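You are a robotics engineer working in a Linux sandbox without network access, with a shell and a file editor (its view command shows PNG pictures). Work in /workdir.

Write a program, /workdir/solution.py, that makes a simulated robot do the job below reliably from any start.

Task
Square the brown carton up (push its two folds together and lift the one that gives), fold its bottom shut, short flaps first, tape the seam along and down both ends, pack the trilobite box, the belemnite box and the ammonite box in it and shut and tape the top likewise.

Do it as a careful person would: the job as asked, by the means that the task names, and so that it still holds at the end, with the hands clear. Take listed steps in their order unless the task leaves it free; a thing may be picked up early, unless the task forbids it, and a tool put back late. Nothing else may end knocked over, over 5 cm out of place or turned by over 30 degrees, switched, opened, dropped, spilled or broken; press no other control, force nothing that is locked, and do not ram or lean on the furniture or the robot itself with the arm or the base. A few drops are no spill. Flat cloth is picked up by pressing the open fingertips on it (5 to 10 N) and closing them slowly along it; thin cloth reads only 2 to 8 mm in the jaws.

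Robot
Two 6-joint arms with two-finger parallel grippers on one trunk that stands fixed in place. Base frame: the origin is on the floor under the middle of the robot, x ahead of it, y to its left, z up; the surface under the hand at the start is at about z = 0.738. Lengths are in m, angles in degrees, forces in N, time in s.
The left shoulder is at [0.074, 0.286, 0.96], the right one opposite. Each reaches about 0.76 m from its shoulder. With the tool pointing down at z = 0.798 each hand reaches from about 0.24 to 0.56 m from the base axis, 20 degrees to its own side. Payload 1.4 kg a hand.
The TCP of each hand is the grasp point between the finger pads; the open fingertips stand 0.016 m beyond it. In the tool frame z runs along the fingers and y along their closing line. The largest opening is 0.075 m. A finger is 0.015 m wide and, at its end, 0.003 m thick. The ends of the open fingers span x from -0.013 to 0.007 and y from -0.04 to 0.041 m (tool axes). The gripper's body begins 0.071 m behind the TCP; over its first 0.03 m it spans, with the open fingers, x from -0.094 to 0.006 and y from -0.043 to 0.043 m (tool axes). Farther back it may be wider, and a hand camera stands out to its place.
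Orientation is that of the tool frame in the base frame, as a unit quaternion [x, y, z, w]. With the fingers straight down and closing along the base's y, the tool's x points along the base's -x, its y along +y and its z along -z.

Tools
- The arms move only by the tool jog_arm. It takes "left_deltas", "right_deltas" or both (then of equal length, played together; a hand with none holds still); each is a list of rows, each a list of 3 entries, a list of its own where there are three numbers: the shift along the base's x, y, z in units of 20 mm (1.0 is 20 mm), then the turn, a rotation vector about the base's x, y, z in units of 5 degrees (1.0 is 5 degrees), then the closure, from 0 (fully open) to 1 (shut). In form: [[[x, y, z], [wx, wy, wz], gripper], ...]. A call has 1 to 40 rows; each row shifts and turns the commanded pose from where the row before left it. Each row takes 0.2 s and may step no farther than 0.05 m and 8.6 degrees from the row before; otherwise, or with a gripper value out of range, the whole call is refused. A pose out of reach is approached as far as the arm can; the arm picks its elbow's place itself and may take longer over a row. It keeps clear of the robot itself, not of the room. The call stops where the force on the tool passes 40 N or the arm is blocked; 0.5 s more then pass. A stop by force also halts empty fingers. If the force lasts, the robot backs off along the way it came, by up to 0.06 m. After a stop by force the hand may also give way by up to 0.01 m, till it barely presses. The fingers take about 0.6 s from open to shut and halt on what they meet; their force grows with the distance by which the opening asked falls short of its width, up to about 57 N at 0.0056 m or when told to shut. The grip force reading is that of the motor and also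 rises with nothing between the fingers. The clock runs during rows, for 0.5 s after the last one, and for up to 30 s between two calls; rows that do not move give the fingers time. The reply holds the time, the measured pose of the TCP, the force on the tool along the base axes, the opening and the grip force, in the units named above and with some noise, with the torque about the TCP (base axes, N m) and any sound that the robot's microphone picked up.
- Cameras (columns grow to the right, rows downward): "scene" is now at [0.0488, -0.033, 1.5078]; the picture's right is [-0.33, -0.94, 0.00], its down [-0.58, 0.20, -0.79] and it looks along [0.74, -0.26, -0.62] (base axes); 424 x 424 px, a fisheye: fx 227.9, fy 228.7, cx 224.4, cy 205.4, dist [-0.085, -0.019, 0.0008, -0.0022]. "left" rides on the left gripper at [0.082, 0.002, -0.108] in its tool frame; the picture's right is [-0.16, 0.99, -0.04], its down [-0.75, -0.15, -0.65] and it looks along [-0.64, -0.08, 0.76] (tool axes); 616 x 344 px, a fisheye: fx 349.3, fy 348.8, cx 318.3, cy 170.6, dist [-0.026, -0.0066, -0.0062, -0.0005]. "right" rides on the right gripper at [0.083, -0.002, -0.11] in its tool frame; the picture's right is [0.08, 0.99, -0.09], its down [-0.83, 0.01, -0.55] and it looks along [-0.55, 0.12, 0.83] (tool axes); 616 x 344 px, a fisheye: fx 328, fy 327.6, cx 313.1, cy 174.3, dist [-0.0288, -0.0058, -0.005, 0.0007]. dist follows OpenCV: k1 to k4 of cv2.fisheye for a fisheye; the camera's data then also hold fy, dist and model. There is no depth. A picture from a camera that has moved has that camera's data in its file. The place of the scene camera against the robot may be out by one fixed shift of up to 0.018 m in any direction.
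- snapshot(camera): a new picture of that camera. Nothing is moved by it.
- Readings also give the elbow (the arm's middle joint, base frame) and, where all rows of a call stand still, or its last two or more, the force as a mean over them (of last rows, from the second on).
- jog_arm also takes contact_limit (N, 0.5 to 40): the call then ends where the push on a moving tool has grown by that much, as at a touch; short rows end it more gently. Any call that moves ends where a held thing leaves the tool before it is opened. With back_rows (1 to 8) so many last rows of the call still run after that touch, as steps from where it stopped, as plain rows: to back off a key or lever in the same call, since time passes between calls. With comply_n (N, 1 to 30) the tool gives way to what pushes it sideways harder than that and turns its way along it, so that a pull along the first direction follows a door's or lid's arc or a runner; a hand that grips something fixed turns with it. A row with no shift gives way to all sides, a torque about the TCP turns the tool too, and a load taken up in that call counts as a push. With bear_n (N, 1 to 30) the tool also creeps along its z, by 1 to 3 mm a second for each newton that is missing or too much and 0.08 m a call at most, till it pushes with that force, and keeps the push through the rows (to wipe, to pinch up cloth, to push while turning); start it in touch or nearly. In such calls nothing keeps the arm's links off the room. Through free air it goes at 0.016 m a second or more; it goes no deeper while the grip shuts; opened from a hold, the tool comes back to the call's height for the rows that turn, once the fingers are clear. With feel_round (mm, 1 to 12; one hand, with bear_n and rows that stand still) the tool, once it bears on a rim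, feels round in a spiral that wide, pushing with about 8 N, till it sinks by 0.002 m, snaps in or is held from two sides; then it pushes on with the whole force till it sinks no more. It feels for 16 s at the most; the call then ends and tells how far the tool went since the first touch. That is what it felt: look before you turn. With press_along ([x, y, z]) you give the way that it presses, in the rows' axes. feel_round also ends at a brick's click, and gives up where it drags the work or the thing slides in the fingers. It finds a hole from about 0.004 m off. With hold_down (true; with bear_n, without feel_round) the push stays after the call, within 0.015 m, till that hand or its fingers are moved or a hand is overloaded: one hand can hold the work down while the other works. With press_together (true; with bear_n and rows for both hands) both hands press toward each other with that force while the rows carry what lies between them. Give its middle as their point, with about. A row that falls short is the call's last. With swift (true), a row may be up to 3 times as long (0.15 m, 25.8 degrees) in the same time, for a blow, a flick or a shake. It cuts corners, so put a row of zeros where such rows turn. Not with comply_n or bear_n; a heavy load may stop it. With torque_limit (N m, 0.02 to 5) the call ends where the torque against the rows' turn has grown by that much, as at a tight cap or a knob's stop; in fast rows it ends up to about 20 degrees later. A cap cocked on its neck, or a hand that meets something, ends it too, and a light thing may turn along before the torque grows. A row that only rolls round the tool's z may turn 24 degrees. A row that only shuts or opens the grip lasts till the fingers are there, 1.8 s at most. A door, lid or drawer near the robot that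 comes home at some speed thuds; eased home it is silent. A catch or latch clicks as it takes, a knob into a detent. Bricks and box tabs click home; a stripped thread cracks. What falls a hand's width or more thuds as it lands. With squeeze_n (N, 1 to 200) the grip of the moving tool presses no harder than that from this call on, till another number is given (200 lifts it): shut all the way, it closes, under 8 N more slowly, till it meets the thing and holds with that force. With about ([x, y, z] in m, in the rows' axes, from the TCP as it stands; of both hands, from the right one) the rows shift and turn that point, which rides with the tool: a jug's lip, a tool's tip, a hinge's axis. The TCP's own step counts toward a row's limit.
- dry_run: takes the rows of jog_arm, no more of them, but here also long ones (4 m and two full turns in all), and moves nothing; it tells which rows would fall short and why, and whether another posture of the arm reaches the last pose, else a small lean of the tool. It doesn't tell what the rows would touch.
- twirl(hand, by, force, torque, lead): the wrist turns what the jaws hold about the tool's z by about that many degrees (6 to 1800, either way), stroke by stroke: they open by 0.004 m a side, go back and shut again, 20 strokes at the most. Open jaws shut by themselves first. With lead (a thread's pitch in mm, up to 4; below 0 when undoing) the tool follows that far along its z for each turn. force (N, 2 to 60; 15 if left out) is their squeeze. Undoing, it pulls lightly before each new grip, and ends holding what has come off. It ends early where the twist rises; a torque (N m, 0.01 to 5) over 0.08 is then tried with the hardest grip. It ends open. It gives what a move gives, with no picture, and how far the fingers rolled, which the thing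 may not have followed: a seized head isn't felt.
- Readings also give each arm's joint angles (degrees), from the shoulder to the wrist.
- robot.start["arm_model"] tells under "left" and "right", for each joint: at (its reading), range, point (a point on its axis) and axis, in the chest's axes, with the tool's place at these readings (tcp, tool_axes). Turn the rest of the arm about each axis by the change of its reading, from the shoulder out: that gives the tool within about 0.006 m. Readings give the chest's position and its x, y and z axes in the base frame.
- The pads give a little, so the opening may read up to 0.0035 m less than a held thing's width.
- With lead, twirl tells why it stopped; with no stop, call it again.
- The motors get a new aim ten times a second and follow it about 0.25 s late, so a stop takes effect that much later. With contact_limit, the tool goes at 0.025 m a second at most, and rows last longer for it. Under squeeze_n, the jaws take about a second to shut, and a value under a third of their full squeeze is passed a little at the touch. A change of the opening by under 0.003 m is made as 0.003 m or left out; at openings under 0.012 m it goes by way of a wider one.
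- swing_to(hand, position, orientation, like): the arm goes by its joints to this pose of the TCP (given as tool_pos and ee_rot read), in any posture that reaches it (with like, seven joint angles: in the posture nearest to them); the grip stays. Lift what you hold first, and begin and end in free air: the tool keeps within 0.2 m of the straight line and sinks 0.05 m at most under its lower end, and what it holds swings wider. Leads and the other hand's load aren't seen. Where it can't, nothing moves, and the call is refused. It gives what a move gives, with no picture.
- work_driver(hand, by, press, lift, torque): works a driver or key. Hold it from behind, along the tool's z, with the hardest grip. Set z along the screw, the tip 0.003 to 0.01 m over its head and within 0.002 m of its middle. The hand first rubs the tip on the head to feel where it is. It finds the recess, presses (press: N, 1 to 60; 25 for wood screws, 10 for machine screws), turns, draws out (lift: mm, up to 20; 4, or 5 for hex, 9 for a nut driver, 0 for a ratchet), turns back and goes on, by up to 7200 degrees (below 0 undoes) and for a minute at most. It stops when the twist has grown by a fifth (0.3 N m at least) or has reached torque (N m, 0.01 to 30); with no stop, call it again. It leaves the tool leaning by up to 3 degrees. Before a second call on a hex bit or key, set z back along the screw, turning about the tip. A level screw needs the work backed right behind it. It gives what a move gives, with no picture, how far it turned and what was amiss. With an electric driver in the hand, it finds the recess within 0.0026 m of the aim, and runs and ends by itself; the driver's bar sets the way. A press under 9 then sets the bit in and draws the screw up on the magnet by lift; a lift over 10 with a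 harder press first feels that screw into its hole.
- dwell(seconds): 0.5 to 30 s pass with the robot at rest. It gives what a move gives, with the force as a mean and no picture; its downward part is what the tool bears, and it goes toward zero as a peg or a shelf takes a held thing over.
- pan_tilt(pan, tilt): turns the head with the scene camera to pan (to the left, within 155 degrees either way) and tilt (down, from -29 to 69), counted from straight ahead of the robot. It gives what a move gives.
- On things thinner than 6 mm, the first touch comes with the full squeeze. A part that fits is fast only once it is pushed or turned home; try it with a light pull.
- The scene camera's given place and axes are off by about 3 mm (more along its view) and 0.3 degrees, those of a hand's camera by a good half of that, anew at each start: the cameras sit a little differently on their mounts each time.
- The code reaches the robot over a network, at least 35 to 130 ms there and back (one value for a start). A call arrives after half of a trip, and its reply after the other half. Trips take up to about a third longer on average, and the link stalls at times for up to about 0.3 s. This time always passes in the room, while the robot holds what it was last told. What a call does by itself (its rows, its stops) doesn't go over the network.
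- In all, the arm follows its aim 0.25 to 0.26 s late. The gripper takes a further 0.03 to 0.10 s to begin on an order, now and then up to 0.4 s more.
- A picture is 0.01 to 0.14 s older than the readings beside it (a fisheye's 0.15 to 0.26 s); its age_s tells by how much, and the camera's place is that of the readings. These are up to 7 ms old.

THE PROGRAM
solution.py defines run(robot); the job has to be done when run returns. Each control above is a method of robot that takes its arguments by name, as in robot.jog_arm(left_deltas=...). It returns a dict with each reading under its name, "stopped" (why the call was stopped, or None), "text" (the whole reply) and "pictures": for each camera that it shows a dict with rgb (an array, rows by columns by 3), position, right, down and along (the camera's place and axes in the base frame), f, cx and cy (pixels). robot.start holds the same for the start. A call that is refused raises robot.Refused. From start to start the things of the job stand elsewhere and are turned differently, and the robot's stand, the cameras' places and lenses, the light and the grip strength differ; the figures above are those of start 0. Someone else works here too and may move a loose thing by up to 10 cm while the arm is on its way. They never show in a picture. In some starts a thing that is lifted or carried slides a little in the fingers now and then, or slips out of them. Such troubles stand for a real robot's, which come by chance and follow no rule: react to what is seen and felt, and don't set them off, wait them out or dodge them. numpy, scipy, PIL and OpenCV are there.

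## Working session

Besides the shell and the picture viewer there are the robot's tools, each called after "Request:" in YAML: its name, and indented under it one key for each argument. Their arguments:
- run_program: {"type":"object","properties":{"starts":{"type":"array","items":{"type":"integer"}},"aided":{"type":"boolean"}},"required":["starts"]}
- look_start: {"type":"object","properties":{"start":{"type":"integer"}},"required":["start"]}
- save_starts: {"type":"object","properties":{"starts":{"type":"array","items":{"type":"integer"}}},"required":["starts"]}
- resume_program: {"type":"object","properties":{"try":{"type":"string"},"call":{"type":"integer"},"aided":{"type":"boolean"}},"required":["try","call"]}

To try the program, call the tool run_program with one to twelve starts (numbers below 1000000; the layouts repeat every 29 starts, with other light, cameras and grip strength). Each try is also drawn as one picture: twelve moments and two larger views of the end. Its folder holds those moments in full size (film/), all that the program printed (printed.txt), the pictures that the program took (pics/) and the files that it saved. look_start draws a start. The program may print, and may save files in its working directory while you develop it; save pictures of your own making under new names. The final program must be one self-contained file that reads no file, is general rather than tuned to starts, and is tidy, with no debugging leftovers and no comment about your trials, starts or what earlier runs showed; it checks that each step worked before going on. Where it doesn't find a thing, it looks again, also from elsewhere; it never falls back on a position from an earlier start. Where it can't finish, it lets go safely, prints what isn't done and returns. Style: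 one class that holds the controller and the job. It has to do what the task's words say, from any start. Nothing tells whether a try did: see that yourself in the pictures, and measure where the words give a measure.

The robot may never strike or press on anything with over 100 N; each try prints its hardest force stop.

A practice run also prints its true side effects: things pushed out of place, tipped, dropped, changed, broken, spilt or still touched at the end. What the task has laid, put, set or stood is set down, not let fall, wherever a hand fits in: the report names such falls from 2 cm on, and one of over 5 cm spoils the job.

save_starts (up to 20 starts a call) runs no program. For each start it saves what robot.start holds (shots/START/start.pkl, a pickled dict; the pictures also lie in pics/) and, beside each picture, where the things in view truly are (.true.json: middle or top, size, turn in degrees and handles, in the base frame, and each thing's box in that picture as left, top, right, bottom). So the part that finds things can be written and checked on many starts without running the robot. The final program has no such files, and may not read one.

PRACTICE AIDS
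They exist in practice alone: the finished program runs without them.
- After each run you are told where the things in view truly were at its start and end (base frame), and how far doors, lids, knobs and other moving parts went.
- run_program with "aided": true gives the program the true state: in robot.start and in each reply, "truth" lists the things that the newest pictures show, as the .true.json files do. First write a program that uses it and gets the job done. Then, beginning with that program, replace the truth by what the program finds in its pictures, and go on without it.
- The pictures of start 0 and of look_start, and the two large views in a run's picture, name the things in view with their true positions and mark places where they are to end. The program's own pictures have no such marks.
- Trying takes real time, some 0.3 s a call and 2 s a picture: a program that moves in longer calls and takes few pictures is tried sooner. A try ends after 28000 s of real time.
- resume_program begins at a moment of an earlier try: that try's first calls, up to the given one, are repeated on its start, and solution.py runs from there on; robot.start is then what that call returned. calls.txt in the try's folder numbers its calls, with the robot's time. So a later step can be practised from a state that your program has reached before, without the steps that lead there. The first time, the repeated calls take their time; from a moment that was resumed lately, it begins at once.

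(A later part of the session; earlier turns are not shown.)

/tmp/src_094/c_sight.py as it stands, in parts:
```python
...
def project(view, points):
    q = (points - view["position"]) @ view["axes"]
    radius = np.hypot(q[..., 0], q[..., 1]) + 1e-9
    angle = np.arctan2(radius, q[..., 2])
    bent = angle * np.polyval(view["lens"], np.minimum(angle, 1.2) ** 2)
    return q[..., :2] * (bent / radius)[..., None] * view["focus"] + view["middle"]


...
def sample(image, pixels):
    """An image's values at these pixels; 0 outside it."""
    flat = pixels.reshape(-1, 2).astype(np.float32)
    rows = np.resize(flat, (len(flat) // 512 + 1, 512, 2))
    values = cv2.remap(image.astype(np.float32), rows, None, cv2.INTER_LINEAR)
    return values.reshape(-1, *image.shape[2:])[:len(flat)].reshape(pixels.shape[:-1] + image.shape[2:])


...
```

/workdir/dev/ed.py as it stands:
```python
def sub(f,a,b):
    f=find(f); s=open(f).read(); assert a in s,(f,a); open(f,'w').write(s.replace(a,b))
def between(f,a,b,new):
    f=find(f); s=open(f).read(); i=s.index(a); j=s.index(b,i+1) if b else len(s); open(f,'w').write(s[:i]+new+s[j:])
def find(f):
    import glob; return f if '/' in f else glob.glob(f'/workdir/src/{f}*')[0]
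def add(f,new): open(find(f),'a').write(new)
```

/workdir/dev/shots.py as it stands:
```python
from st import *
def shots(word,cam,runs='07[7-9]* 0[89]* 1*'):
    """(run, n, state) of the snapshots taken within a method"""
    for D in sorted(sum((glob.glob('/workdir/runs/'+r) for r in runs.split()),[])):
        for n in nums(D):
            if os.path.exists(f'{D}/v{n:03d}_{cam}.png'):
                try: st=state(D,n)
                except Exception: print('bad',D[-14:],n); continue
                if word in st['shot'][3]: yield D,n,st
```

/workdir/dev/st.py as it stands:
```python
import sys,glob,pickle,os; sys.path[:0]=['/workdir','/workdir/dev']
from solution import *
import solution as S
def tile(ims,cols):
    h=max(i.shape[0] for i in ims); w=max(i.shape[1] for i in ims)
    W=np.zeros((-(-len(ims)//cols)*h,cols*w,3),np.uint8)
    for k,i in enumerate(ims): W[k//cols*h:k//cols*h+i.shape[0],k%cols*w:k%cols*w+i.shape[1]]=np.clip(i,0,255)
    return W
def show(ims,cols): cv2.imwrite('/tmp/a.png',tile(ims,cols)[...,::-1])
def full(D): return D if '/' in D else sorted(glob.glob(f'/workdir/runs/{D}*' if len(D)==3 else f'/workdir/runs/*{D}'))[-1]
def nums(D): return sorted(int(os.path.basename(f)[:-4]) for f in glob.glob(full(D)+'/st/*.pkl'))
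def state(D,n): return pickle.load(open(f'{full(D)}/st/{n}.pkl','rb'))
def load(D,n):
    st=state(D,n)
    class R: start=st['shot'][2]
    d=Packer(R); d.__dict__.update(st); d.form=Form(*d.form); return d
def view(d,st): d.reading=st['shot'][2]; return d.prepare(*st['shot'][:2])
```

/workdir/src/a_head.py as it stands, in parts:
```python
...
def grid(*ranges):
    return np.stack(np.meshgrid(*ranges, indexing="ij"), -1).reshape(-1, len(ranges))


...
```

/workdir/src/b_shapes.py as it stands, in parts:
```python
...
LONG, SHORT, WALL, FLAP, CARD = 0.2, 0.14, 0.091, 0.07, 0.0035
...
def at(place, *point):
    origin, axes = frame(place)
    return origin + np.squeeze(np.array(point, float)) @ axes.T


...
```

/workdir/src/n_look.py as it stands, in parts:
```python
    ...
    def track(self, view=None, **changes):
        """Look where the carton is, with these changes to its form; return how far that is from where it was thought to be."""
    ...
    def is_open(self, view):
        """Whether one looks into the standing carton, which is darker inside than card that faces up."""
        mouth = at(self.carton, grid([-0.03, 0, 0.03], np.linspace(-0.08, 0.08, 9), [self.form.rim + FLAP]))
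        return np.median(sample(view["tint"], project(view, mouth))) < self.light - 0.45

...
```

View /tmp/a.png

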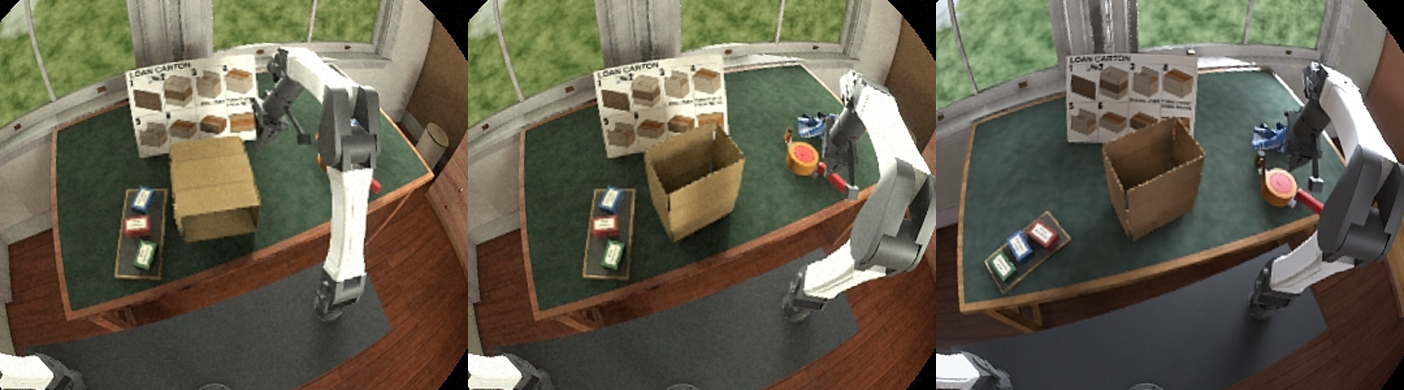

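```bash
cd /workdir && cat > dev/t_open.py <<'E'
from shots import *
from multiprocessing import Pool
def one(a):
    D,n=a; st=state(D,n); d=load(D,n); v=view(d,st); w=st['shot'][3]
    c=st['truth'].get('brown carton'); 
    if not c: return
    d.track(v,posture='standing',flaps=(0,0,0,0))
    f=[]
    for x in(-.06,-.045,-.03,0,.03):
        px=project(v,at(d.carton,grid([x],np.linspace(-.07,.07,9),[d.form.rim+FLAP]))); f.append(np.median(sample(v['tint'],px))-d.light)
    return D[14:],n,w,'stand' if c['tilt']>60 else 'lie',d.form.rim,np.round(f,2).tolist()
L=[(D,n) for D,n,st in shots('','scene','09[1-4]* 101*') if st['shot'][3].split('<')[0] in('stand_up','lay_down')]
R=[r for r in Pool(8).map(one,L) if r]
import collections
G=collections.defaultdict(list)
for r in R: G[r[2].split('<')[0],r[3],round(r[4],2)].append(r)
for k,v in G.items():
    F=np.array([r[5] for r in v]); print(k,len(v),'\n  min',F.min(0).round(2),'med',np.median(F,0).round(2),'max',F.max(0).round(2),v[F[:,1].argmax()][:2],v[F[:,1].argmin()][:2])
E
nproc; time dev/py dev/t_open.py
```

```text
2
('stand_up', 'stand', 0.16) 27 
  min [-1.76 -1.51 -1.45 -1.34 -1.09] med [-1.24 -1.15 -1.11 -1.   -0.72] max [-0.79 -0.68 -0.71 -0.57 -0.06] ('094_start2052', 90) ('091_start2046', 84)
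('lay_down', 'lie', 0.16) 24 
  min [-1.34 -0.82 -0.56 -0.49 -0.84] med [0.   0.05 0.08 0.16 0.13] max [0.59 0.59 0.54 0.56 0.89] ('094_start2043', 267) ('101_start2034', 275)
('lay_down', 'lie', 0.09) 20 
  min [-0.12 -0.14 -0.15 -0.17 -0.21] med [0.11 0.1  0.08 0.04 0.01] max [0.41 0.38 0.35 0.33 0.27] ('091_start2046', 253) ('093_start2051', 224)
('stand_up', 'stand', 0.09) 18 
  min [-1.59 -1.64 -1.63 -1.25 -0.95] med [-1.21 -1.25 -1.25 -1.03 -0.68] max [-1.01 -1.02 -1.02 -0.82 -0.34] ('091_start2042', 300) ('094_start2043', 282)
('lay_down', 'stand', 0.09) 5 
  min [-1.7  -1.66 -1.49 -1.32 -1.03] med [-1.23 -1.18 -1.08 -0.99 -0.78] max [-0.2  -0.78 -0.67 -0.5  -0.17] ('094_start2052', 247) ('101_start2055', 252)
('stand_up', 'lie', 0.16) 7 
  min [ 0.    0.    0.05 -0.01 -0.04] med [ 0.    0.02  0.05  0.01 -0.02] max [ 0.01  0.02  0.07  0.02 -0.02] ('091_start2049', 91) ('091_start2049', 101)
('lay_down', 'stand', 0.16) 1 
  min [-0.13 -0.09 -0.02 -0.01 -0.4 ] med [-0.13 -0.09 -0.02 -0.01 -0.4 ] max [-0.13 -0.09 -0.02 -0.01 -0.4 ] ('094_start2052', 260) ('094_start2052', 260)
real	0m20.441s
user	0m30.422s
sys	0m3.471s
```

```bash
cd /workdir && cat > /tmp/e.py <<'E'
from ed import *
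sub('n_','grid([-0.03, 0, 0.03], np.linspace(-0.08, 0.08, 9), [self.form.rim + FLAP])','grid([-0.05, -0.04, -0.03], np.linspace(-0.07, 0.07, 9), [self.form.rim + FLAP])')
sub('n_','self.light - 0.45','self.light - 0.42')
sub('n_','which is darker inside than card that faces up','which is darker deep inside than card that faces up')
E
dev/py /tmp/e.py; dev/re; cat src/m_motion.py src/d_ways.py
```

```text
class Trouble(Exception):
    """A step could not be done."""


class Slip(Trouble):
    """A thing has slipped out of the fingers."""


class Packer:
    def __init__(self, robot):
        self.robot = robot
        self.reading = robot.start
        self.offset = {hand: np.zeros(6) for hand in SIDE}
        self.shift = {hand: np.zeros(3) for hand in SIDE}
        self.load = {hand: (0.0, TCP) for hand in SIDE}
        self.closure = {hand: 0.0 for hand in SIDE}
        self.cargo = {hand: () for hand in SIDE}
        self.bracket = {hand: np.zeros(3) for hand in SIDE}
        self.obstacles = {"stand": BODY}
        self.sight, self.table, self.brown, self.light = np.zeros(3), 0.74, 0.35, 0.6
        self.form = Form("flat", UPENDED, (0, 0, 0, 0), 0.0)
        self.carton = self.gun = self.green = self.felt = self.bare = self.backdrop = None
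        self.spot = self.parking = self.gun_home = None
        self.face, self.boxes, self.taken = 1, {}, {}
        self.sent, self.goal, self.slack, self.aim = {}, {}, {}, {}
        for hand in SIDE:
            self.resync(hand)

    # ------------------------------------------------------------------ motion

    def call(self, name, **arguments):
        reply = getattr(self.robot, name)(**arguments)
        if "left_tool_pos" in reply:
            self.reading = reply
        return reply

    def joints(self, hand):
        return np.delete(np.array(self.reading[hand + "_joint angles"], float), 2)

    def width(self, hand):
        return self.reading[hand + "_grip_width"]

    def torques(self, hand, q, push=TCP, point=TIP):
        """Joint torques from the arm's own weight, and from its load and its push at a point of the tool."""
        p, axes, points, hinges = forward(hand, q)
        centres = np.array([points[1:3].mean(0), points[2:4].mean(0), points[4], points[4] + 0.035 * axes[:, 2],
                            p + axes @ [-0.04, 0, -0.09]])
        weights = np.triu(np.ones((6, 6)))[:, 1:] * [12.8, 9.8, 4.4, 3.4, 7.4]
        own = np.cross(weights @ centres - weights.sum(1)[:, None] * points, -Z)
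        weight, centre = self.load[hand]
        outer = np.cross(p + axes @ centre - points, -weight * Z) - np.cross(p + axes @ point - points, push)
        return (own * hinges).sum(1), (outer * hinges).sum(1)

    def true_pose(self, hand, q):
        p, axes = forward(hand, q + self.offset[hand] + FLEX * sum(self.torques(hand, q)))[:2]
        return p + self.shift[hand], axes

    def pose(self, hand, point=TCP):
        """Where a point of the tool truly is, and the tool's axes."""
        p, axes = self.true_pose(hand, self.joints(hand))
        return p + axes @ point, axes

    def aimed(self, hand, point=TCP):
        p, axes = self.aim[hand][:2]
        return p + axes @ point, axes

    def resync(self, hand):
        self.sent[hand] = np.array(self.reading[hand + "_tool_pos"]), from_quaternion(self.reading[hand + "_ee_rot"])
        self.goal[hand], self.slack[hand] = self.joints(hand), np.zeros(6)
        self.aim[hand] = (*self.pose(hand), np.zeros(3), TIP)

    def recover(self, hand):
        """After a stop the commanded pose isn't known: command the pose in which the hand is."""
        self.resync(hand)
        try:
            self.call("swing_to", hand=hand, position=list(self.reading[hand + "_tool_pos"]),
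                      orientation=list(self.reading[hand + "_ee_rot"]), like=list(self.reading[hand + "_joint angles"]))
        except self.robot.Refused:
            pass

    def margin(self, hand, p, axes, point=TCP):
        """Degrees left to the nearest joint limit in these poses."""
        return joint_margin(inverse(hand, p - axes @ point - self.shift[hand], axes) - self.offset[hand])

    def balls(self, hand, p, axes, opening):
        centres, radii = arm_balls(hand, p - self.shift[hand], axes, opening, self.cargo[hand])
        return centres + self.shift[hand], radii

    def gaps(self, hand, p, axes, opening=0.0, other=False, touch=(), close=3, **instead):
        """Room between the arm in these poses and the obstacles and the other arm. The fingertips may come closer, and touch some."""
        centres, radii = self.balls(hand, p, axes, opening)
        worth = np.clip(0.12 / np.linalg.norm(centres - (p + axes @ TIP)[..., None, :], axis=-1), 1, close)
        room = {}
        for name, boxes in {**self.obstacles, **instead}.items():
            if boxes:
                gaps = (np.min([box_distance(centres, box) for box in boxes], 0) - radii) * worth
                room[name] = gaps[..., 8 * (name in touch):].min(-1)
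        if other:
            theirs, sizes = self.balls(MATE[hand], *other[:2], self.width(MATE[hand]))
            apart = (centres ** 2).sum(-1)[..., None] - 2 * centres @ theirs.T + (theirs ** 2).sum(-1)
            room["arm"] = (np.sqrt(np.abs(apart)) - radii[:, None] - sizes).min((-1, -2))
        return room

    def ease(self, hand, p, axes, point=TIP, touch=("table", "carton"), **more):
        """How comfortable poses are: below 0 they can't be taken, at 1 there is room to spare."""
        p = p - axes @ point
        axes = np.broadcast_to(axes, p.shape + (3,))
        ease = np.minimum(self.margin(hand, p, axes) / 15, 1)
        able = ease > -0.5
        if able.any():
            room = np.min(list(self.gaps(hand, p[able], axes[able], touch=touch, **more).values()), 0)
            ease[able] = np.minimum(ease[able], room / 0.025)
        ease[~able] -= 5
        return ease

    def stance(self, hand, positions, liked, point=TIP, **more):
        """The tool axes, near those that are liked, in which all these positions are easiest; and that ease."""
        ease = self.ease(hand, np.array(positions)[:, None], TILTS @ liked, point, **more).min(0)
        best = np.argmax(np.minimum(ease, 0.25 + ease / 4) - TILTED / 70)
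        return TILTS[best] @ liked, ease[best]

    def reachable(self, hand, p, axes, point):
        """The axes, tilted no more than need be, with which a point of the tool gets to a position."""
        for _ in range(25):
            if self.margin(hand, p, axes, point) > 1.5:
                break
            axes = least(NUDGES @ axes, -self.margin(hand, p, NUDGES @ axes, point))
        return axes

    def wanted_joints(self, hand, aim):
        """The readings that belong to an aim, and how far the motors give under its forces."""
        q = inverse(hand, aim[0] - self.shift[hand], aim[1])
        own, outer = self.torques(hand, q, *aim[2:])
        return q - self.offset[hand] - FLEX * (own + outer), COMPLIANCE * outer

    def bows(self, hand, *ends):
        """Ever wider ways between two poses, by evenly turning joints, as positions and axes."""
        t, top = np.linspace(0, np.pi, 37)[:, None], max(p[2] for p, _ in ends)
        for level, rise, back in BOWS:
            lifted = [np.r_[p[:2], max(p[2], top + level)] for p, _ in ends]
            q0, q1 = (inverse(hand, p - self.shift[hand], end[1]) for p, end in zip(lifted, ends))
            plain, turns = map(np.array, zip(*[forward(hand, q)[:2] for q in q0 + (q1 - q0) * (1 - np.cos(t)) / 2]))
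            bow = plain + self.shift[hand] + np.sin(t) * (rise * Z + back * unit((shoulder(hand) - plain) * [1, 1, 0]))
            path = np.vstack([np.linspace(ends[0][0], bow[0], 5, False), bow, np.linspace(bow[-1], ends[1][0], 6)[1:]])
            turns = np.vstack([[ends[0][1]] * 5, turns, [ends[1][1]] * 5])
            yaw, bend = (inverse(hand, path - self.shift[hand], turns) - self.offset[hand]).T[[0, 3]]
            relief = np.minimum(0.7 * lack(np.max([*bend[[0, -1]], JOINT_HIGH[3] - 10]), bend), 40)
            yield path, rot("z", SIDE[hand] * yaw) @ rot("y", -relief) @ rot("z", -SIDE[hand] * yaw) @ turns

    def route(self, hand, p, axes, other):
        """Aims that lead to a pose in a bow that clears the obstacles."""
        opening, options = max(self.width(hand), (1 - self.closure[hand]) * OPENING), []
        for path, turns in self.bows(hand, self.aim[hand][:2], (p, axes)):
            room = np.array([*self.gaps(hand, path, turns, opening, other, close=1.4).values(), self.margin(hand, path, turns) / 200 + 0.012])
            wanted = np.min([room[:, end, None] + np.linalg.norm(path - path[end], axis=1) / 8 for end in (0, -1)], 0)
            options.append(((np.minimum(wanted, 0.035) - room).max() + len(options) / 4000, path, turns))
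            if options[-1][0] < 0.008:
                break
        _, path, turns = min(options, key=lambda option: option[0])
        q = inverse(hand, path - self.shift[hand], turns)
        spins = [np.linalg.norm(turn_of(b @ a.T)) for a, b in zip(turns, turns[1:])]
        rows = np.max([np.linalg.norm(np.diff(path, axis=0), axis=1) * 175, spins, np.abs(np.diff(q, axis=0)).max(1)], 0)
        rows = np.r_[0, np.cumsum(rows + 1e-6)] / (5 if self.load[hand][0] else 6.7)
        t = np.linspace(0, 1, int(rows[-1]) + 3)[1:]
        q = np.transpose([np.interp((t - np.sin(2 * np.pi * t) / 25) * rows[-1], rows, joint) for joint in q.T])
        return [(p + self.shift[hand], axes, TCP, TIP) for p, axes in (forward(hand, row)[:2] for row in q)]

    def command(self, hand, aim):
        """The pose to send for an aim: past it by what the joints give and by their friction."""
        q, give = self.wanted_joints(hand, aim)
        goal = q - give / max(1, np.abs(give).max() / 18)
        change = goal - self.goal[hand]
        self.slack[hand] += np.minimum(np.abs(change) / 0.25, 1) * (np.sign(change) * FRICTION - self.slack[hand])
        self.goal[hand], self.aim[hand] = goal, aim
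        return forward(hand, np.clip(goal + self.slack[hand], JOINT_LOW, JOINT_HIGH))[:2]

    def play(self, paths, **options):
        """Run the hands' aims together; False if the robot stopped short."""
        rows = {hand: [] for hand in paths}
        for i in range(max(map(len, paths.values()))):
            steps = {}
            for hand, path in paths.items():
                p, axes = self.command(hand, path[min(i, len(path) - 1)])
                steps[hand] = (p - self.sent[hand][0]) / 0.02, turn_of(axes @ self.sent[hand][1].T) / 5
                self.sent[hand] = p, axes
            parts = int(max(max(np.linalg.norm(d) / 2.45, np.linalg.norm(w) / 1.69) for d, w in steps.values())) + 1
            for hand, (d, w) in steps.items():
                rows[hand] += [[(d / parts).tolist(), (w / parts).tolist(), float(self.closure[hand])]] * parts
        for i in range(0, len(rows[hand]), 40):
            reply = self.call("jog_arm", **{hand + "_deltas": rows[hand][i:i + 40] for hand in paths}, **options)
            short = SIDE if reply["stopped"] else paths if any("out of reach" in key for key in reply) else ()
            pressing = {hand: [self.aim[hand]] for hand in short if hand not in paths and self.aim[hand][2].any()}
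            for hand in short:
                self.recover(hand)
            if pressing:
                self.play(pressing)
            for hand, (name, width, _) in self.taken.items():
                if self.width(hand) < 0.6 * width or "left the tool" in str(reply["stopped"]):
                    self.let_go(hand, OPENING)
                    raise Slip(f"the {name} slips out of the fingers")
            if short:
                return False
        return True

    def sweep(self, stops, point=TIP, step=0.03, turn=6.0, **options):
        """Lead a point of each hand's tool straight through its (position, axes[, push]) stops, the hands in step."""
        paths = {hand: [self.aim[hand]] for hand in stops}
        for together in zip(*stops.values()):
            starts = [(p + axes @ point, axes, push) for p, axes, push, _ in (path[-1] for path in paths.values())]
            legs = np.array([[stop[0] - p, turn_of(stop[1] @ axes.T), (stop[2] if len(stop) > 2 else TCP) - push]
                             for stop, (p, axes, push) in zip(together, starts)])
            count = int((np.linalg.norm(legs, axis=-1) / [step, turn, 3]).max() - 1e-6) + 1
            for t in np.arange(1, count + 1) / count:
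                for hand, (p, axes, push), (shift, spin, more) in zip(paths, starts, legs * t):
                    axes = self.reachable(hand, p + shift, turn_by(spin) @ axes, point)
                    paths[hand].append((p + shift - axes @ point, axes, push + more, point))
        return self.play({hand: path[1:] for hand, path in paths.items()}, **options)

    def move(self, hand, *stops, **options):
        return self.sweep({hand: stops}, **options)

    def nudge(self, hand, by, push=TCP, point=TIP, **options):
        p, axes = self.aimed(hand, point)
        return self.move(hand, (p + by, axes, push), point=point, **options)

    def travel(self, goals, point=TIP):
        """Take a point of each hand's tool through free air to a position, with these axes."""
        goals = {hand: (p, self.reachable(hand, p, axes, point)) for hand, (p, axes) in goals.items()}
        for within in (0.018, 0.03, 0.03):
            paths = {hand: self.route(hand, p - axes @ point, axes, len(goals) == 1 and self.aim[MATE[hand]])
                     for hand, (p, axes) in goals.items()}
            if self.play(paths) and all(np.linalg.norm(self.miss(hand)) < within for hand in goals):
                return
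            for hand in goals:
                self.recover(hand)
                self.nudge(hand, 0.04 * Z)
        raise Trouble("the arm's way is blocked")

    def rest(self, *hands, out=35):
        """Take hands to the side, out of the scene camera's way."""
        self.travel({hand: (shoulder(hand) + rot("z", -out * SIDE[hand]) @ [0.27, 0, 0.03],
                            rot("z", -out * SIDE[hand]) @ rot("y", -15) @ DOWN) for hand in hands})

    def jaws(self, hand, opening, **options):
        self.closure[hand] = float(np.clip(1 - opening / OPENING, 0, 1))
        self.play({hand: [self.aim[hand]]}, **options)

    def miss(self, hand, point=TIP):
        return self.pose(hand, point)[0] - self.aimed(hand, point)[0]

    def settle(self, *hands, point=TIP, within=0.0015, tries=3):
        """Work off what friction leaves between aim and pose, in free air."""
        for _ in range(tries):
            late = [hand for hand in hands if np.linalg.norm(self.miss(hand, point)) > within]
            if not late:
                return
            for hand in late:
                error = self.wanted_joints(hand, self.aim[hand])[0] - self.joints(hand)
                slack = self.slack[hand]
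                onward = np.where(error * slack > 0, slack + error * [1, 1, 1, 0.6, 0.6, 0.6], np.sign(error) * FRICTION * 0.8)
                self.slack[hand] = np.where(np.abs(error) > [0.1, 0.1, 0.12, 0.2, 0.2, 0.4], np.clip(onward, -3, 3), slack)
            self.play({hand: [self.aim[hand]] for hand in late})

# Ways to hold and to press. The best place for the work, which both hands reach well (x, y, heading):
IDEAL = np.array([0.45, -0.2, 0, 10])
# Where the right hand reaches the gun however it is turned.
HANDY = np.array([0.37, -0.57])
# From this difference in tint on, the seam counts as taped.
TAPED = 0.2
# Where two fingertips squeeze the carton, by its posture or the height of its rim: half its size along x and y, height, force.
HUGS = {"flat": (0.095, 0.14, 0.011, 4), "lying": (0, LONG / 2 + CARD, 0.03, 3.5),
        UPENDED: (SHORT / 2 + CARD, LONG / 2 + CARD, 0.088, 3.5), UPRIGHT: (SHORT / 2 + CARD, LONG / 2 + CARD, 0.07, 6)}
# A squeezing hand's twist, pitch, lean and roll, and the share of the carton's turn that it leaves out.
SQUEEZES = np.vstack([grid(range(-45, 46, 15), [0], (27, 38, 50, 62), range(0, 360, 45), (0, 0.5)),
                      grid(range(-30, 31, 30), (-45, -25, 25), (27, 42), range(0, 360, 90), (0, 0.5))])
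# A grip on the gun is the TCP in the gun's frame, the hand's lean lengthways, its tilt sideways and its roll.
TAPING = np.array([-0.047, HANDLE[1], -0.002, -24, 0, 180])
CARRYING = np.array([[-0.062, HANDLE[1], -0.005, lean, 0, roll] for roll, leans in ((0, (-12, -24, -36)), (180, (-24, -8, 8, 24)))
                     for lean in leans])
# The lying gun is dragged by its handle or from behind its roller; the standing one by the top of its roll.
DRAGGING = {face: grid([turn[0] @ ROLL], [0], [0.07], range(-40, 41, 10), (-10, 0, 10), (0, 180)) if face > 1 else
            np.vstack([grid((-0.07, -0.125), [HANDLE[1]], [0.008], range(-56, 25, 16), range(-24, 25, 12), (0, 180)),
                       grid([0.125], [-0.042], [0.02], range(-8, 57, 16), range(-24, 25, 12), (15, 195))])
            for face, (turn, _) in RESTS.items()}
# The tool's axes in the gun's frame and the roller in the tool's frame; the gun sags a little in the taping grip.
TAPING_AXES = rot("y", TAPING[3]) @ DOWN @ rot("z", TAPING[5])
NOSE = (ROLLER + [-0.009, 0.003, -0.005] - TAPING[:3]) @ TAPING_AXES
# The way of a hand that raises the end of the gun's handle till it is in line with the fingers: along it, above it, lean.
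HOIST = np.array([[-0.105, -0.004, -30], [-0.095, 0.05, -32], [-0.068, 0.1, -35], [-0.03, 0.147, -40], [-0.008, 0.167, -45]])
# The point on the sloping backs of the shut fingers that presses on a flap's edge, and the corner where they end.
BACK, CORNER = np.array([[-0.025, 0, 0.001], [-0.012, 0, 0.016]])
# A hold on a box is the box's place, the hand's tilt sideways, its lean lengthways and how far from the middle it grips.
HOLDS = grid([0], [0], [0], (0, 180), (-24, -12, 0, 12, 24), (-53, -41, -29, -17, -5, 7, 19, 31, 43), (-0.016, 0))
STRAIGHT = (HOLDS[:, 4] == 0) & (HOLDS[:, 5] == -5) & (HOLDS[:, 6] < 0)
# The boxes go into the carton in a row: how far along it, and with which tilt.
SLOTS = {"trilobite": (-0.055, -20), "belemnite": (0.055, 20), "ammonite": (0, 0)}


def box_pose(hold, above=0.0):
    turn = rot("z", hold[..., 3]) @ rot("x", hold[..., 4])
    return hold[..., :3] + turn[..., 0] * hold[..., 6:] - 0.015 * turn[..., 2] + above * Z, turn @ rot("y", hold[..., 5]) @ DOWN


def squeeze_axes(side, twist, pitch, lean, roll=0):
    return rot("z", twist) @ rot("y", pitch) @ rot("x", side * lean) @ rot("z", roll) @ DOWN


def least(places, cost):
    return places[np.argmin(cost)]


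def lack(value, wanted):
    return np.maximum(wanted - value, 0)
```

```bash
cd /workdir && sed -n 1,250p src/p_tape.py
```

```text
    # ------------------------------------------------------------------ flaps

    def on_flap(self, face, angle, radius=FLAP, out=CARD):
        return at(self.carton, flap_point(self.form.rim, self.form.skew, face, angle, radius, out))

    def outward(self, face):
        return frame(self.carton)[1] @ wall(face, self.form.skew)[1]

    def set_flaps(self, **angles):
        self.set_carton(self.carton, flaps=tuple(angles.get(face, angle) for face, angle in zip(FACES, self.form.flaps)))

    def plan_short(self, face):
        """The right hand's axes with which its fingers' backs lie on a short flap, so flat that they don't wedge the carton away."""
        sways = grid(range(-30, 31, 5), range(-40, 41, 5))
        axes = rot("z", heading(-self.outward(face)) + sways[:, 0]) @ rot("y", -17) @ rot("x", sways[:, 1]) @ rot("y", -129)
        ease = np.min([self.ease("right", p, axes, CORNER, carton=self.obstacles["carton"][2:4])
                       for p in (self.on_short(face, 0) + 0.03 * Z, self.on_short(face, 106, 0.052))], 0)
        return least(axes, np.abs(sways).sum(1) / 100 - ease)

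    def on_short(self, face, angle, radius=FLAP):
        return self.on_flap(face, angle, radius) + 0.008 * (face == "left") * self.outward("near")

    def press_short(self, face):
        """Press on a short flap's edge, bend it in past level and hold it there."""
        for _ in range(5):
            self.shove(self.spot, 0.03 if face == "left" else 0.05)
            self.rest("left", out=10)
            axes, first, self.closure["right"] = self.plan_short(face), self.form.flaps[face == "right"], 1.0
            self.travel({"right": (self.on_short(face, first) + 0.033 * Z, axes)}, BACK)
            if self.track() > 0.015:
                continue
            normal = self.outward(face)
            self.move("right", (self.on_short(face, first) + 0.003 * normal + 0.008 * Z, axes), point=BACK, step=0.012)
            self.move("right", *[(self.on_short(face, angle), axes, -10 * Z - 2 * normal) for angle in (8, 15, 22) if angle > first],
                      *[(self.on_short(face, angle), axes, -4.5 / np.sin(np.radians(angle)) * Z) for angle in range(30, 73, 7)], point=BACK)
            self.set_flaps(**{face: 65})
            self.track()
            radius = np.clip(np.linalg.norm((self.aimed("right", CORNER)[0] - self.on_flap(face, 0, 0)) @ np.c_[normal, Z]), 0.044, 0.056)
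            self.move("right", *[(self.on_short(face, angle, radius), axes, -5.5 * Z) for angle in range(80, 109, 7)], point=CORNER)
            if self.miss("right", CORNER)[2] > 0.004:
                self.nudge("right", TCP, -9 * Z, CORNER)
            self.set_flaps(**{"right": 90, face: 90})
            if self.track() < 0.025 and self.miss("right", CORNER)[2] < 0.01:
                return
            self.release_short(face, 35)
        raise Trouble(f"the {face} flap doesn't fold")

    def release_short(self, face, rest):
        """Let a short flap spring back to about this angle."""
        axes = self.aim["right"][1]
        self.move("right", *[(self.on_short(face, angle, 0.05), axes) for angle in (95, 80, 65, 50)],
                  (self.on_short(face, 50, 0.05) + 0.07 * Z, axes), point=CORNER)
        self.set_flaps(**{"right": 60, face: rest})
        self.track()

    def long_pose(self, face, angle, lean, depth=0.016):
        """The fingertips' place and the axes of a hand that holds a long flap by its left edge."""
        along, up = frame(self.carton)[1][:, 1], unit(self.on_flap(face, angle) - self.on_flap(face, angle, 0))
        return (self.on_flap(face, angle, 0.06, CARD / 2) + (LONG / 2 - 0.004 - depth) * along,
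                np.c_[-up, np.cross(along, up), -along] @ rot("y", lean))

    def plan_long(self, face):
        leans, far = np.arange(-20, 31, 3), face == "far"
        ease = np.min([self.ease("left", *self.long_pose(face, angle, leans, depth), carton=self.obstacles["carton"][2:2 + far],
                                 other=far and angle < 50 and self.aim["right"])
                       for angle, depth in ((0, -0.03), (0, 0.016), (38, -0.03), (38, 0.016), (55, 0.016), (70, 0.016))], 0)
        return least(leans, np.abs(leans - 15) / 150 - np.minimum(ease, 0.5 + ease / 4))

    def bend_long(self, face, lean, force, *angles):
        self.move("left", *[(*self.long_pose(face, angle, lean), -force * Z) for angle in angles], turn=4)
        self.set_flaps(**{face: angles[-1]})

    def crease_long(self, face):
        """Take a long flap by its left edge and bend it in half way; return the hand's lean."""
        for first in self.form.flaps[2 + (face == "far")] * np.array([1, 1, 0.5, 1, 0]):
            lean, self.closure["left"] = self.plan_long(face), 0.45
            self.travel({"left": self.long_pose(face, first, lean, -0.03)})
            if self.track() > 0.015:
                continue
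            self.move("left", self.long_pose(face, first, lean, -0.01), self.long_pose(face, first, lean), step=0.012)
            self.jaws("left", 0, squeeze_n=40)
            self.bend_long(face, lean, 8, *np.linspace(first, 42, 4))
            if self.width("left") > 0.0015:
                return lean
            self.jaws("left", 0.04)
            self.move("left", self.long_pose(face, 30, lean, -0.03))
            self.set_flaps(**{face: first})
        raise Trouble(f"the {face} flap doesn't fold")

    def shut_far(self):
        """Bend the far flap over the short ones with the left hand, and let the right hand take it over."""
        for _ in range(3):
            lean = self.crease_long("far")
            self.nudge("right", 0.095 * Z + 0.03 * self.outward("right"), point=CORNER, step=0.018)
            press = at(self.carton, 0.026, -0.06, self.form.rim + CARD)
            axes = self.stance("right", [press, press + 0.08 * Z], frame(self.carton)[1] @ squeeze_axes(1, 0, -20, 28, 20),
                               carton=placed(self.carton, standing_carton(self.form.rim, [90, 90, 50, 90], 0)[2:3]))[0]
            self.travel({"right": (press + 0.08 * Z, axes)})
            self.bend_long("far", lean, 5, 54, 66, 80, 74)
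            self.move("right", (press + 0.025 * Z, axes), (press + 0.012 * Z, axes, -5 * Z), step=0.012)
            self.bend_long("far", lean, 0, 74)
            self.jaws("left", 0.013)
            self.move("left", self.long_pose("far", 76, lean, -0.03), step=0.012)
            self.move("right", (press, axes, -9 * Z))
            self.set_flaps(far=90)
            if self.track() < 0.02 and abs(self.miss("right")[2]) < 0.009:
                return
            self.nudge("right", 0.02 * Z)
            self.set_flaps(far=35)
        raise Trouble("the far flap can't be held shut")

    def hold_flaps(self):
        """Press both long flaps shut with the open fingers of the left hand."""
        def seam(x, z):
            return at(self.carton, x, 0.055, self.form.rim + z)

        near, far = self.form.flaps[2:]
        aside, above = -0.02 * (near < 90 <= far), 0.02 + FLAP * np.cos(np.radians(near))
        for force in (18, 18, 15, 15, 12):
            axes = self.stance("left", [seam(0, 0.004), seam(aside, above)], frame(self.carton)[1] @ squeeze_axes(-1, 10, 0, 52, -90),
                               carton=[], opening=OPENING)[0]
            self.closure["left"] = 0.4 * (far == 90)
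            self.travel({"left": (seam(aside, above + 0.015), axes)})
            if self.track() > 0.015:
                continue
            self.move("left", (seam(aside, 0.55 * above), axes),
                      (seam(aside / 4, 0.3 * above), axes, 70 * aside * self.outward("near") - 3 * Z), step=0.01)
            self.closure["left"] = 0.4
            pressed = self.move("left", (seam(0, 0.004), axes, -8 * Z), (seam(0, 0.004), axes, -force * Z), step=0.008)
            if pressed and abs(self.miss("left")[2] + 0.006) < 0.012:
                return self.set_flaps(near=90, far=90)
            self.move("left", (seam(0, above), axes))
        raise Trouble("the long flaps can't be held shut")

    def fold_flaps(self):
        """Fold the upper flaps in, the short ones first, hand over hand. In the end the left hand holds them shut."""
        self.press_short("right")
        self.release_short("right", 60)
        self.press_short("left")
        self.shut_far()
        lean = self.crease_long("near")
        self.bend_long("near", lean, 6, 54, 66, 80)
        self.bend_long("near", lean, 0.5, 60, 38)
        self.jaws("left", 0.02)
        self.move("left", self.long_pose("near", 38, lean, -0.03), step=0.015)
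        self.set_carton(self.carton, skew=0.0)
        self.hold_flaps()
        self.nudge("right", TCP)
        self.nudge("right", 0.06 * Z + 0.02 * self.outward("right"))

    # ------------------------------------------------------------------ the tape gun

    def pick_up(self, hand, name, widths, weight, centre, balls, squeeze):
        """Shut the fingers on a thing and take its weight; False if their opening doesn't fit it."""
        opening, (p, axes) = self.width(hand), self.aimed(hand)
        if self.miss(hand)[2] < 0.015:
            self.settle(hand, tries=2)
            self.jaws(hand, 0, squeeze_n=squeeze)
        if not widths[0] < self.width(hand) < widths[1]:
            self.jaws(hand, opening)
            self.nudge(hand, 0.08 * Z)
            return False
        self.load[hand], self.cargo[hand] = (weight, (centre - p) @ axes), np.c_[(balls[:, :3] - p) @ axes, balls[:, 3]]
        self.taken[hand] = name, self.width(hand), (p, axes)
        del self.obstacles[name]
        return True

    def let_go(self, hand, opening):
        self.load[hand], self.cargo[hand] = (0.0, TCP), ()
        del self.taken[hand]
        self.nudge(hand, TCP)
        self.jaws(hand, opening)

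    def put_down(self, hand, p, axes, point=TCP):
        self.travel({hand: (p + 0.04 * Z, axes)}, point)
        self.move(hand, (p, axes), point=point, step=0.008)
        self.let_go(hand, 0.066)
        self.nudge(hand, 0.09 * Z)

    def gun_pose(self, place, grip, above=0.0):
        """The pose for a grip; where the side plate is on top, the handle is taken farther back."""
        turn, spot = rot("z", place[..., 3]), grip[..., :3] * [1, self.face, 1] - 0.018 * X * (self.face < 0) * (grip[..., :1] < 0)
        return (place[..., :3] + (turn @ spot[..., None])[..., 0] + (GUN_HEIGHT + above) * Z,
                turn @ rot("x", grip[..., 4]) @ rot("y", grip[..., 3]) @ DOWN @ rot("z", np.sign(self.face) * grip[..., 5]))

    def gun_ease(self, places, grips):
        return np.min([self.ease("right", *self.gun_pose(places, grips, above), TCP, ("table", "clutter"), opening=0.05, gun=[])
                       for above in (0, 0.08)], 0)

    def gun_crowding(self, places):
        """How much the gun at these places is too near other things or off the felt."""
        things = self.room(places, GUN_BALLS[:, :3] + 0.02 * Z, "gun")[0]
        head, handle = (self.room(places, outline)[1] for outline in (np.vstack([ring(ROLL, 0.055), GUN_BALLS[-4:, :3]]), GUN_BALLS[:4, :3]))
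        return lack(things, 0.04) + lack(head, 0.02) + lack(handle, -0.03)

    def find_gun(self, faces=(1, -1)):
        """Look for the gun from the head, with the right arm out of the way."""
        for out in (80, 105, 10, 45):
            self.rest("right", out=out)
            view = self.look()
            self.track(view)
            place, score, face = self.spot_stray_gun(view, faces)
            self.note("gun", place, score, face)
            if score > 0.55:
                return self.set_gun(place, face)
        raise Trouble("the tape gun isn't to be seen")

    def check_gun(self, grip):
        """Look at the gun, from the open right hand if that can be done; False if it lies otherwise than it was thought to."""
        before, face, self.closure["right"] = self.gun, self.face, 0.1
        if face == 1:
            p, axes = self.gun_pose(before, grip, 0.1)
            self.travel({"right": (np.r_[(at(before, -0.03 * X) - axes @ (CAMERA + 0.22 * GAZE))[:2], p[2]], axes)}, TCP)
            place, score = self.spot_hub(self.look("right"))
            self.note("hub", place, score)
            self.set_gun(place if score > 0.55 else before, 1)
        if face != 1 or score <= 0.55:
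            self.find_gun()
        return self.face == face and apart(self.gun - before) < 0.03

    def take_gun(self, grip):
        """Look at the gun and pick it up; False if that didn't work."""
        if not self.check_gun(grip):
            return False
        self.travel({"right": self.gun_pose(self.gun, grip, 0.07)}, TCP)
        self.move("right", self.gun_pose(self.gun, grip), point=TCP, step=0.018)
        middle = self.gun + [0, 0, GUN_HEIGHT, 0]
        if not self.pick_up("right", "gun", (0.015, 0.028), GUN_WEIGHT, at(middle, 0.03 * X),
                            np.c_[at(middle, GUN_BALLS[:, :3] * [1, self.face, 1]), GUN_BALLS[:, 3]], 200):
            self.topple_gun()
            return False
        self.gun_home = self.gun if self.gun_home is None else self.gun_home
        self.nudge("right", 0.04 * Z, step=0.012)
        return True

    def put_gun(self, place, grip):
        self.put_down("right", *self.gun_pose(place, grip))
        self.set_gun(place, self.face)

    def plan_carry(self, target):
        """The grip and the place with which the gun gets nearest to a target in one go, and their ease."""
        shares = grid(np.linspace(1, 0.2, 5), np.linspace(1, 0, 5))
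        places = self.gun + shares[:, [0, 0, 0, 1]] * np.r_[(target - self.gun)[:3], wrap(target[3] - self.gun[3])]
        ease = np.minimum(self.gun_ease(self.gun, CARRYING), self.gun_ease(places[:, None], CARRYING))
        cost = 8 * lack(ease, 0.1) + (4 * self.gun_crowding(places) * (shares.min(1) < 1) - shares.mean(1))[:, None]
        where, which = np.unravel_index(cost.argmin(), cost.shape)
        return CARRYING[which], places[where], ease[where, which]

    def plan_drag(self):
```

```bash
cd /workdir && sed -n 251,470p src/p_tape.py
```

```text
        """The same for dragging it in front of the right arm, past the other things."""
        grips = DRAGGING[self.face]
        grips = grips[np.argsort(lack(self.gun_ease(self.gun, grips), 0.4) + np.abs(grips[:, 3:5]) @ [0.001, 0.005])[:8]]
        places = self.gun + np.linspace(0, 1, 7)[:, None, None] * np.c_[ring(TCP, 0.22, 24), np.zeros(24)]
        ease = np.minimum.accumulate(self.gun_ease(places[:, :, None], grips))
        crowding = np.cumsum([self.gun_crowding(row) for row in places], 0)
        far = np.linalg.norm(places[..., :2] - HANDY, axis=-1)
        cost = 2 * lack(ease, 0.4) + np.abs(grips[:, 4]) / 300 + (0.4 * crowding + far)[..., None]
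        cost[0] = np.inf
        *where, which = np.unravel_index(cost.argmin(), cost.shape)
        return grips[which], places[tuple(where)], ease[tuple(where)][which]

    def move_gun(self, target):
        """Bring the lying gun nearer to a place; True if it is then seen to lie there."""
        grip, place, ease = self.plan_carry(target)
        if ease > -0.1:
            if self.take_gun(grip):
                self.put_gun(place, grip)
                return apart(place - target) < 0.025 and self.check_gun(grip)
        elif not self.drag_gun():
            raise Trouble("the tape gun is out of reach")
        return False

    def drag_gun(self):
        """Take hold of the gun where the hand can reach it, and drag it nearer; False if it can't be reached."""
        grip, place, ease = self.plan_drag()
        if ease < -0.2:
            return False
        self.closure["right"] = 0.0
        self.travel({"right": self.gun_pose(self.gun, grip, 0.07)}, TCP)
        self.move("right", self.gun_pose(self.gun, grip), point=TCP, step=0.015)
        self.jaws("right", 0.012, squeeze_n=15)
        self.move("right", self.gun_pose(place, grip), point=TCP, step=0.015)
        self.jaws("right", OPENING)
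        self.nudge("right", 0.08 * Z)
        self.set_gun(place, self.face)
        self.find_gun({1, -1, self.face})
        return True

    def topple_gun(self):
        """Draw the fingertips briskly across the roll at a height at which they meet only a gun that stands on its rim."""
        middle, across = at(self.gun, RESTS[self.face][0] @ ROLL * [1, 1, 0] + 0.088 * Z), frame(self.gun)[1][:, 1]
        sides = self.gun + np.outer([0.11, -0.11], np.r_[across, 0])
        things, felt = self.room(sides, border(0.11, 0.04, 0.02), "gun")
        across = least([across, -across], np.linalg.norm(sides[:, :2] - HANDY, axis=1) + 5 * lack(things, 0.04) + 2 * lack(felt, 0) - [0.04, 0])
        way = middle + np.outer([-0.095, -0.04, 0.05], across) + np.outer([0, 0, 0.028], Z)
        stances = STANCES[np.abs(STANCES[..., 1] @ across) > 0.6]
        ease = self.ease("right", way[::2, None], stances, touch=(), gun=[], other=self.aim["left"]).min(0)
        if ease.max() > -0.3:
            axes = least(stances, lack(ease, 0.5) - stances[..., 2] @ (across / 3 - Z) + np.abs(stances[..., 0] @ across) / 4)
            self.closure["right"] = 1.0
            self.travel({"right": (way[0] + 0.08 * Z, axes)})
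            self.move("right", (way[0], axes))
            self.move("right", *[(p, axes) for p in (*way[1:], way[2] + 0.05 * Z)], step=0.048)
        before = self.gun
        self.find_gun(RESTS)
        if self.face > 1 and apart(self.gun - before) < 0.02:
            self.find_gun()

    def hoist(self, place, roll):
        turn = rot("z", place[..., 3])
        return [(place[..., :3] + turn @ [along, HANDLE[1] * self.face, GUN_HEIGHT + above], turn @ rot("y", lean) @ DOWN @ rot("z", roll))
                for along, above, lean in HOIST]

    def turning_place(self):
        places = self.places(0.02, range(0, 91, 10), self.parking, 0.1)
        things, felt = self.room(places, np.vstack([border(0.15, 0.06, 0.02), [0.02 * Z]]), "gun")
        ease = np.min([self.ease("right", *pose, TCP, gun=[]) for roll in (0, 180) for pose in self.hoist(places, roll)], 0)
        return least(places, 8 * lack(things, 0.03) + 5 * lack(felt, 0.01) + lack(ease, 0.6))

    def turn_gun_over(self):
        """Raise the handle in a light grip till it is in line with the fingers, roll it by half a turn and lower it again."""
        up, down = self.hoist(self.gun, 0), self.hoist(self.gun, 180)[::-1]
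        self.move("right", up[1], up[0], point=TCP, step=0.018)
        if self.pick_up("right", "gun", (0.015, 0.03), GUN_WEIGHT / 2, up[0][0], np.zeros((0, 4)), 12):
            self.move("right", *up[1:], point=TCP, step=0.015)
            self.jaws("right", 0, squeeze_n=200)
            p, axes = up[-1][0] + 0.04 * Z, up[-1][1]
            way = max((-90, 90), key=lambda roll: self.margin("right", p, axes @ rot("z", roll)))
            self.move("right", *[(p, axes @ rot("z", roll)) for roll in (0, way, 180)], down[0], point=TCP, step=0.015)
            self.jaws("right", 0, squeeze_n=12)
            self.move("right", *down[1:], point=TCP, step=0.015)
            self.let_go("right", 0.066)
            self.nudge("right", 0.09 * Z)
            self.set_gun(np.r_[at(self.gun, 2 * self.face * HANDLE[1] * Y), self.gun[3]], -self.face)
        self.find_gun()

    def park_gun(self, flat_spot):
        """Lay the gun out of the carton's way, turned so that the hand can take it for taping."""
        places = self.places(0.02, range(10, 81, 10), self.gun, 0.25)
        busy = [box for place in (self.carton, flat_spot) for box in placed(place, FLAT + [(-0.22 * Y, np.eye(3), np.array([0.08, 0.05, 0.1]))])]
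        busy += placed(self.spot, [(-0.08 * Y, np.eye(3), np.array([0.13, 0.16, 0.1]))])
        clear = np.min([box_distance(at_all(places, GUN_BALLS[:, :3]), box) - GUN_BALLS[:, 3] for box in busy], (0, 2))
        ease = np.minimum(self.gun_ease(places, TAPING), self.gun_ease(places, CARRYING[0]))
        self.parking = least(places, np.linalg.norm((places - self.gun) * [1, 1, 0, 0.001], axis=1) + lack(ease, 0.5) + 3 * lack(ease, 0.2)
                             + 8 * self.gun_crowding(places) + 4 * lack(clear, 0.02))
        self.carry_gun(self.parking)

    def carry_gun(self, place):
        """Bring the gun to a place, lying on its proper face, also after a fall."""
        for _ in range(20):
            with suppress(Slip):
                if "gun" not in self.obstacles:
                    self.find_gun(RESTS)
                elif self.face > 1:
                    if np.linalg.norm(self.gun[:2] - HANDY) > 0.1:
                        self.drag_gun()
                    self.topple_gun()
                elif self.face < 0:
                    if self.move_gun(self.turning_place()):
                        self.turn_gun_over()
                elif self.move_gun(place):
                    return
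        raise Trouble("the tape gun can't be brought to its place")

    def roller_pose(self, x, y, z, pitch=90, push=TCP):
        """The roller's place by the carton's rim, the right hand's axes and its push."""
        return (at(self.carton, x, y, self.form.rim + z), rot("z", self.carton[3] - 90) @ rot("y", pitch) @ rot("x", 90) @ TAPING_AXES,
                frame(self.carton)[1] @ push)

    def roll(self, *stops, step=0.008):
        """Lead the gun's roller through these stops; True if tape is heard coming off the roll."""
        self.move("right", *[self.roller_pose(*stop) for stop in stops], point=NOSE, step=step, turn=3)
        return "rip" in str(self.reading.get("heard"))

    def roller_place(self):
        """Where the roller is in the carton's frame. The carton may have given way to it."""
        self.track()
        return (self.pose("right", NOSE)[0] - at(self.carton, 0, 0, self.form.rim)) @ frame(self.carton)[1]

    def tape_wall(self):
        """Roll tape up the right end; return how far aside the roller has to be aimed, and where the top begins."""
        for aside in (0, -0.014, 0.014, -0.028):
            self.roll((aside, -0.13, -0.052), step=0.015)
            self.settle("right", point=NOSE, within=0.003)
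            ripped = self.roll(*[(aside, -0.116, -0.052, 90, 6.5 * Y)] * 2, step=0.006)
            x = aside + np.clip(0.7 * self.miss("right", NOSE) @ self.outward("near"), -0.008, 0.008)
            self.track()
            if self.roll((x, -0.116, -0.028, 90, 6.5 * Y), step=0.006) or ripped:
                edge = np.clip(self.roller_place()[1] + 0.019, -0.105, -0.085)
                self.roll((x, -0.116, -0.004, 90, 6.5 * Y), step=0.004)
                return aside, edge
        return None

    def tape_top(self, aside, edge):
        """Roll tape from the right end to past the middle of the seam, and pull the gun back so that it cuts."""
        self.roll((aside, -0.118, 0.005), (aside, -0.118, 0.03), step=0.012)
        for edge in edge + np.array([0, 0.012, 0.024]):
            self.track()
            self.roll((aside, edge, 0.03, 85), step=0.012)
            self.settle("right", point=NOSE, within=0.003)
            self.roll((aside, edge, 0.016, 85, -7 * Z), step=0.005)
            miss = self.miss("right", NOSE) @ frame(self.carton)[1]
            if miss[2] > -0.018:
                break
            self.roll((aside, -0.125, 0.03, 85))
        x = aside - np.clip(0.7 * miss[0], -0.008, 0.008)
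        ripped = self.roll((x, edge + 0.01, 0.016, 85, Y - 7 * Z), (x, 0.012, 0.016, 85, Y - 7 * Z), step=0.01)
        self.roll((x, 0.012, 0.016, 85), (x, 0.012, 0.03, 85), (x, -0.04, 0.13, 85), step=0.02)
        return ripped

    def lay_strip(self):
        """While the left hand holds the flaps down, tape up the right end and along the seam; True if both were heard."""
        self.travel({"right": self.roller_pose(0, -0.17, 0)[:2]}, NOSE)
        self.track()
        found = self.tape_wall()
        ripped = bool(found) and self.tape_top(*found)
        if not found:
            self.roll((0, -0.17, 0), step=0.015)
        self.peek("right")
        self.put_gun(self.parking, TAPING)
        return ripped

    def is_taped(self):
        """Whether the right hand's camera sees tape on the right end and along the right half of the seam."""
        rim, self.closure["right"] = self.form.rim, 0.0
        self.travel({"right": (at(self.carton, 0.012, -0.18, rim + 0.08), squeeze_axes(1, self.carton[3], -10, 17, 90))})
        line = np.vstack([grid([0], [-LONG / 2 - CARD], rim - np.arange(0.003, 0.036, 0.008)), grid([0], np.arange(-0.1, -0.01, 0.008), [rim + CARD])])
        view = self.look("right")
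        stripes = [self.stripe(view, line + aside * X) for aside in (0, -0.008, 0.008)]
        self.note(max(stripes, key=lambda stripe: (stripe > TAPED).sum()))
        return any((stripe < TAPED).sum() < 2 and len(stripe) > 0.7 * len(line) for stripe in stripes)

    def release_flaps(self):
        self.nudge("left", TCP)
        self.nudge("left", 0.07 * Z)

    def tape_end(self, rest):
        """Lay a strip until it is seen to lie there, and let go of the flaps. Without that strip they would rest at this angle."""
        ripped = 0
        for _ in range(8):
            held = self.carton
            with suppress(Slip):
                if self.take_gun(TAPING):
                    ripped += self.lay_strip()
                    if ripped == 3 or self.is_taped():
                        return self.release_flaps()
                    continue
            self.carry_gun(self.parking)
            if apart(self.carton - held) > 0.02 or np.linalg.norm(self.miss("left")) > 0.02:
                self.release_flaps()
                self.set_flaps(near=rest, far=rest)
                self.shove(self.spot, 0.04)
                self.hold_flaps()
        raise Trouble("the tape doesn't stick")

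    def tape(self):
        """Tape the seam along and down both ends, with one strip from each end."""
        self.tape_end(50)
        self.set_carton(self.carton - [0, 0, 0, 180])
        self.shove(self.spot)
        self.rest("right")
        self.hold_flaps()
        self.tape_end(90)
```

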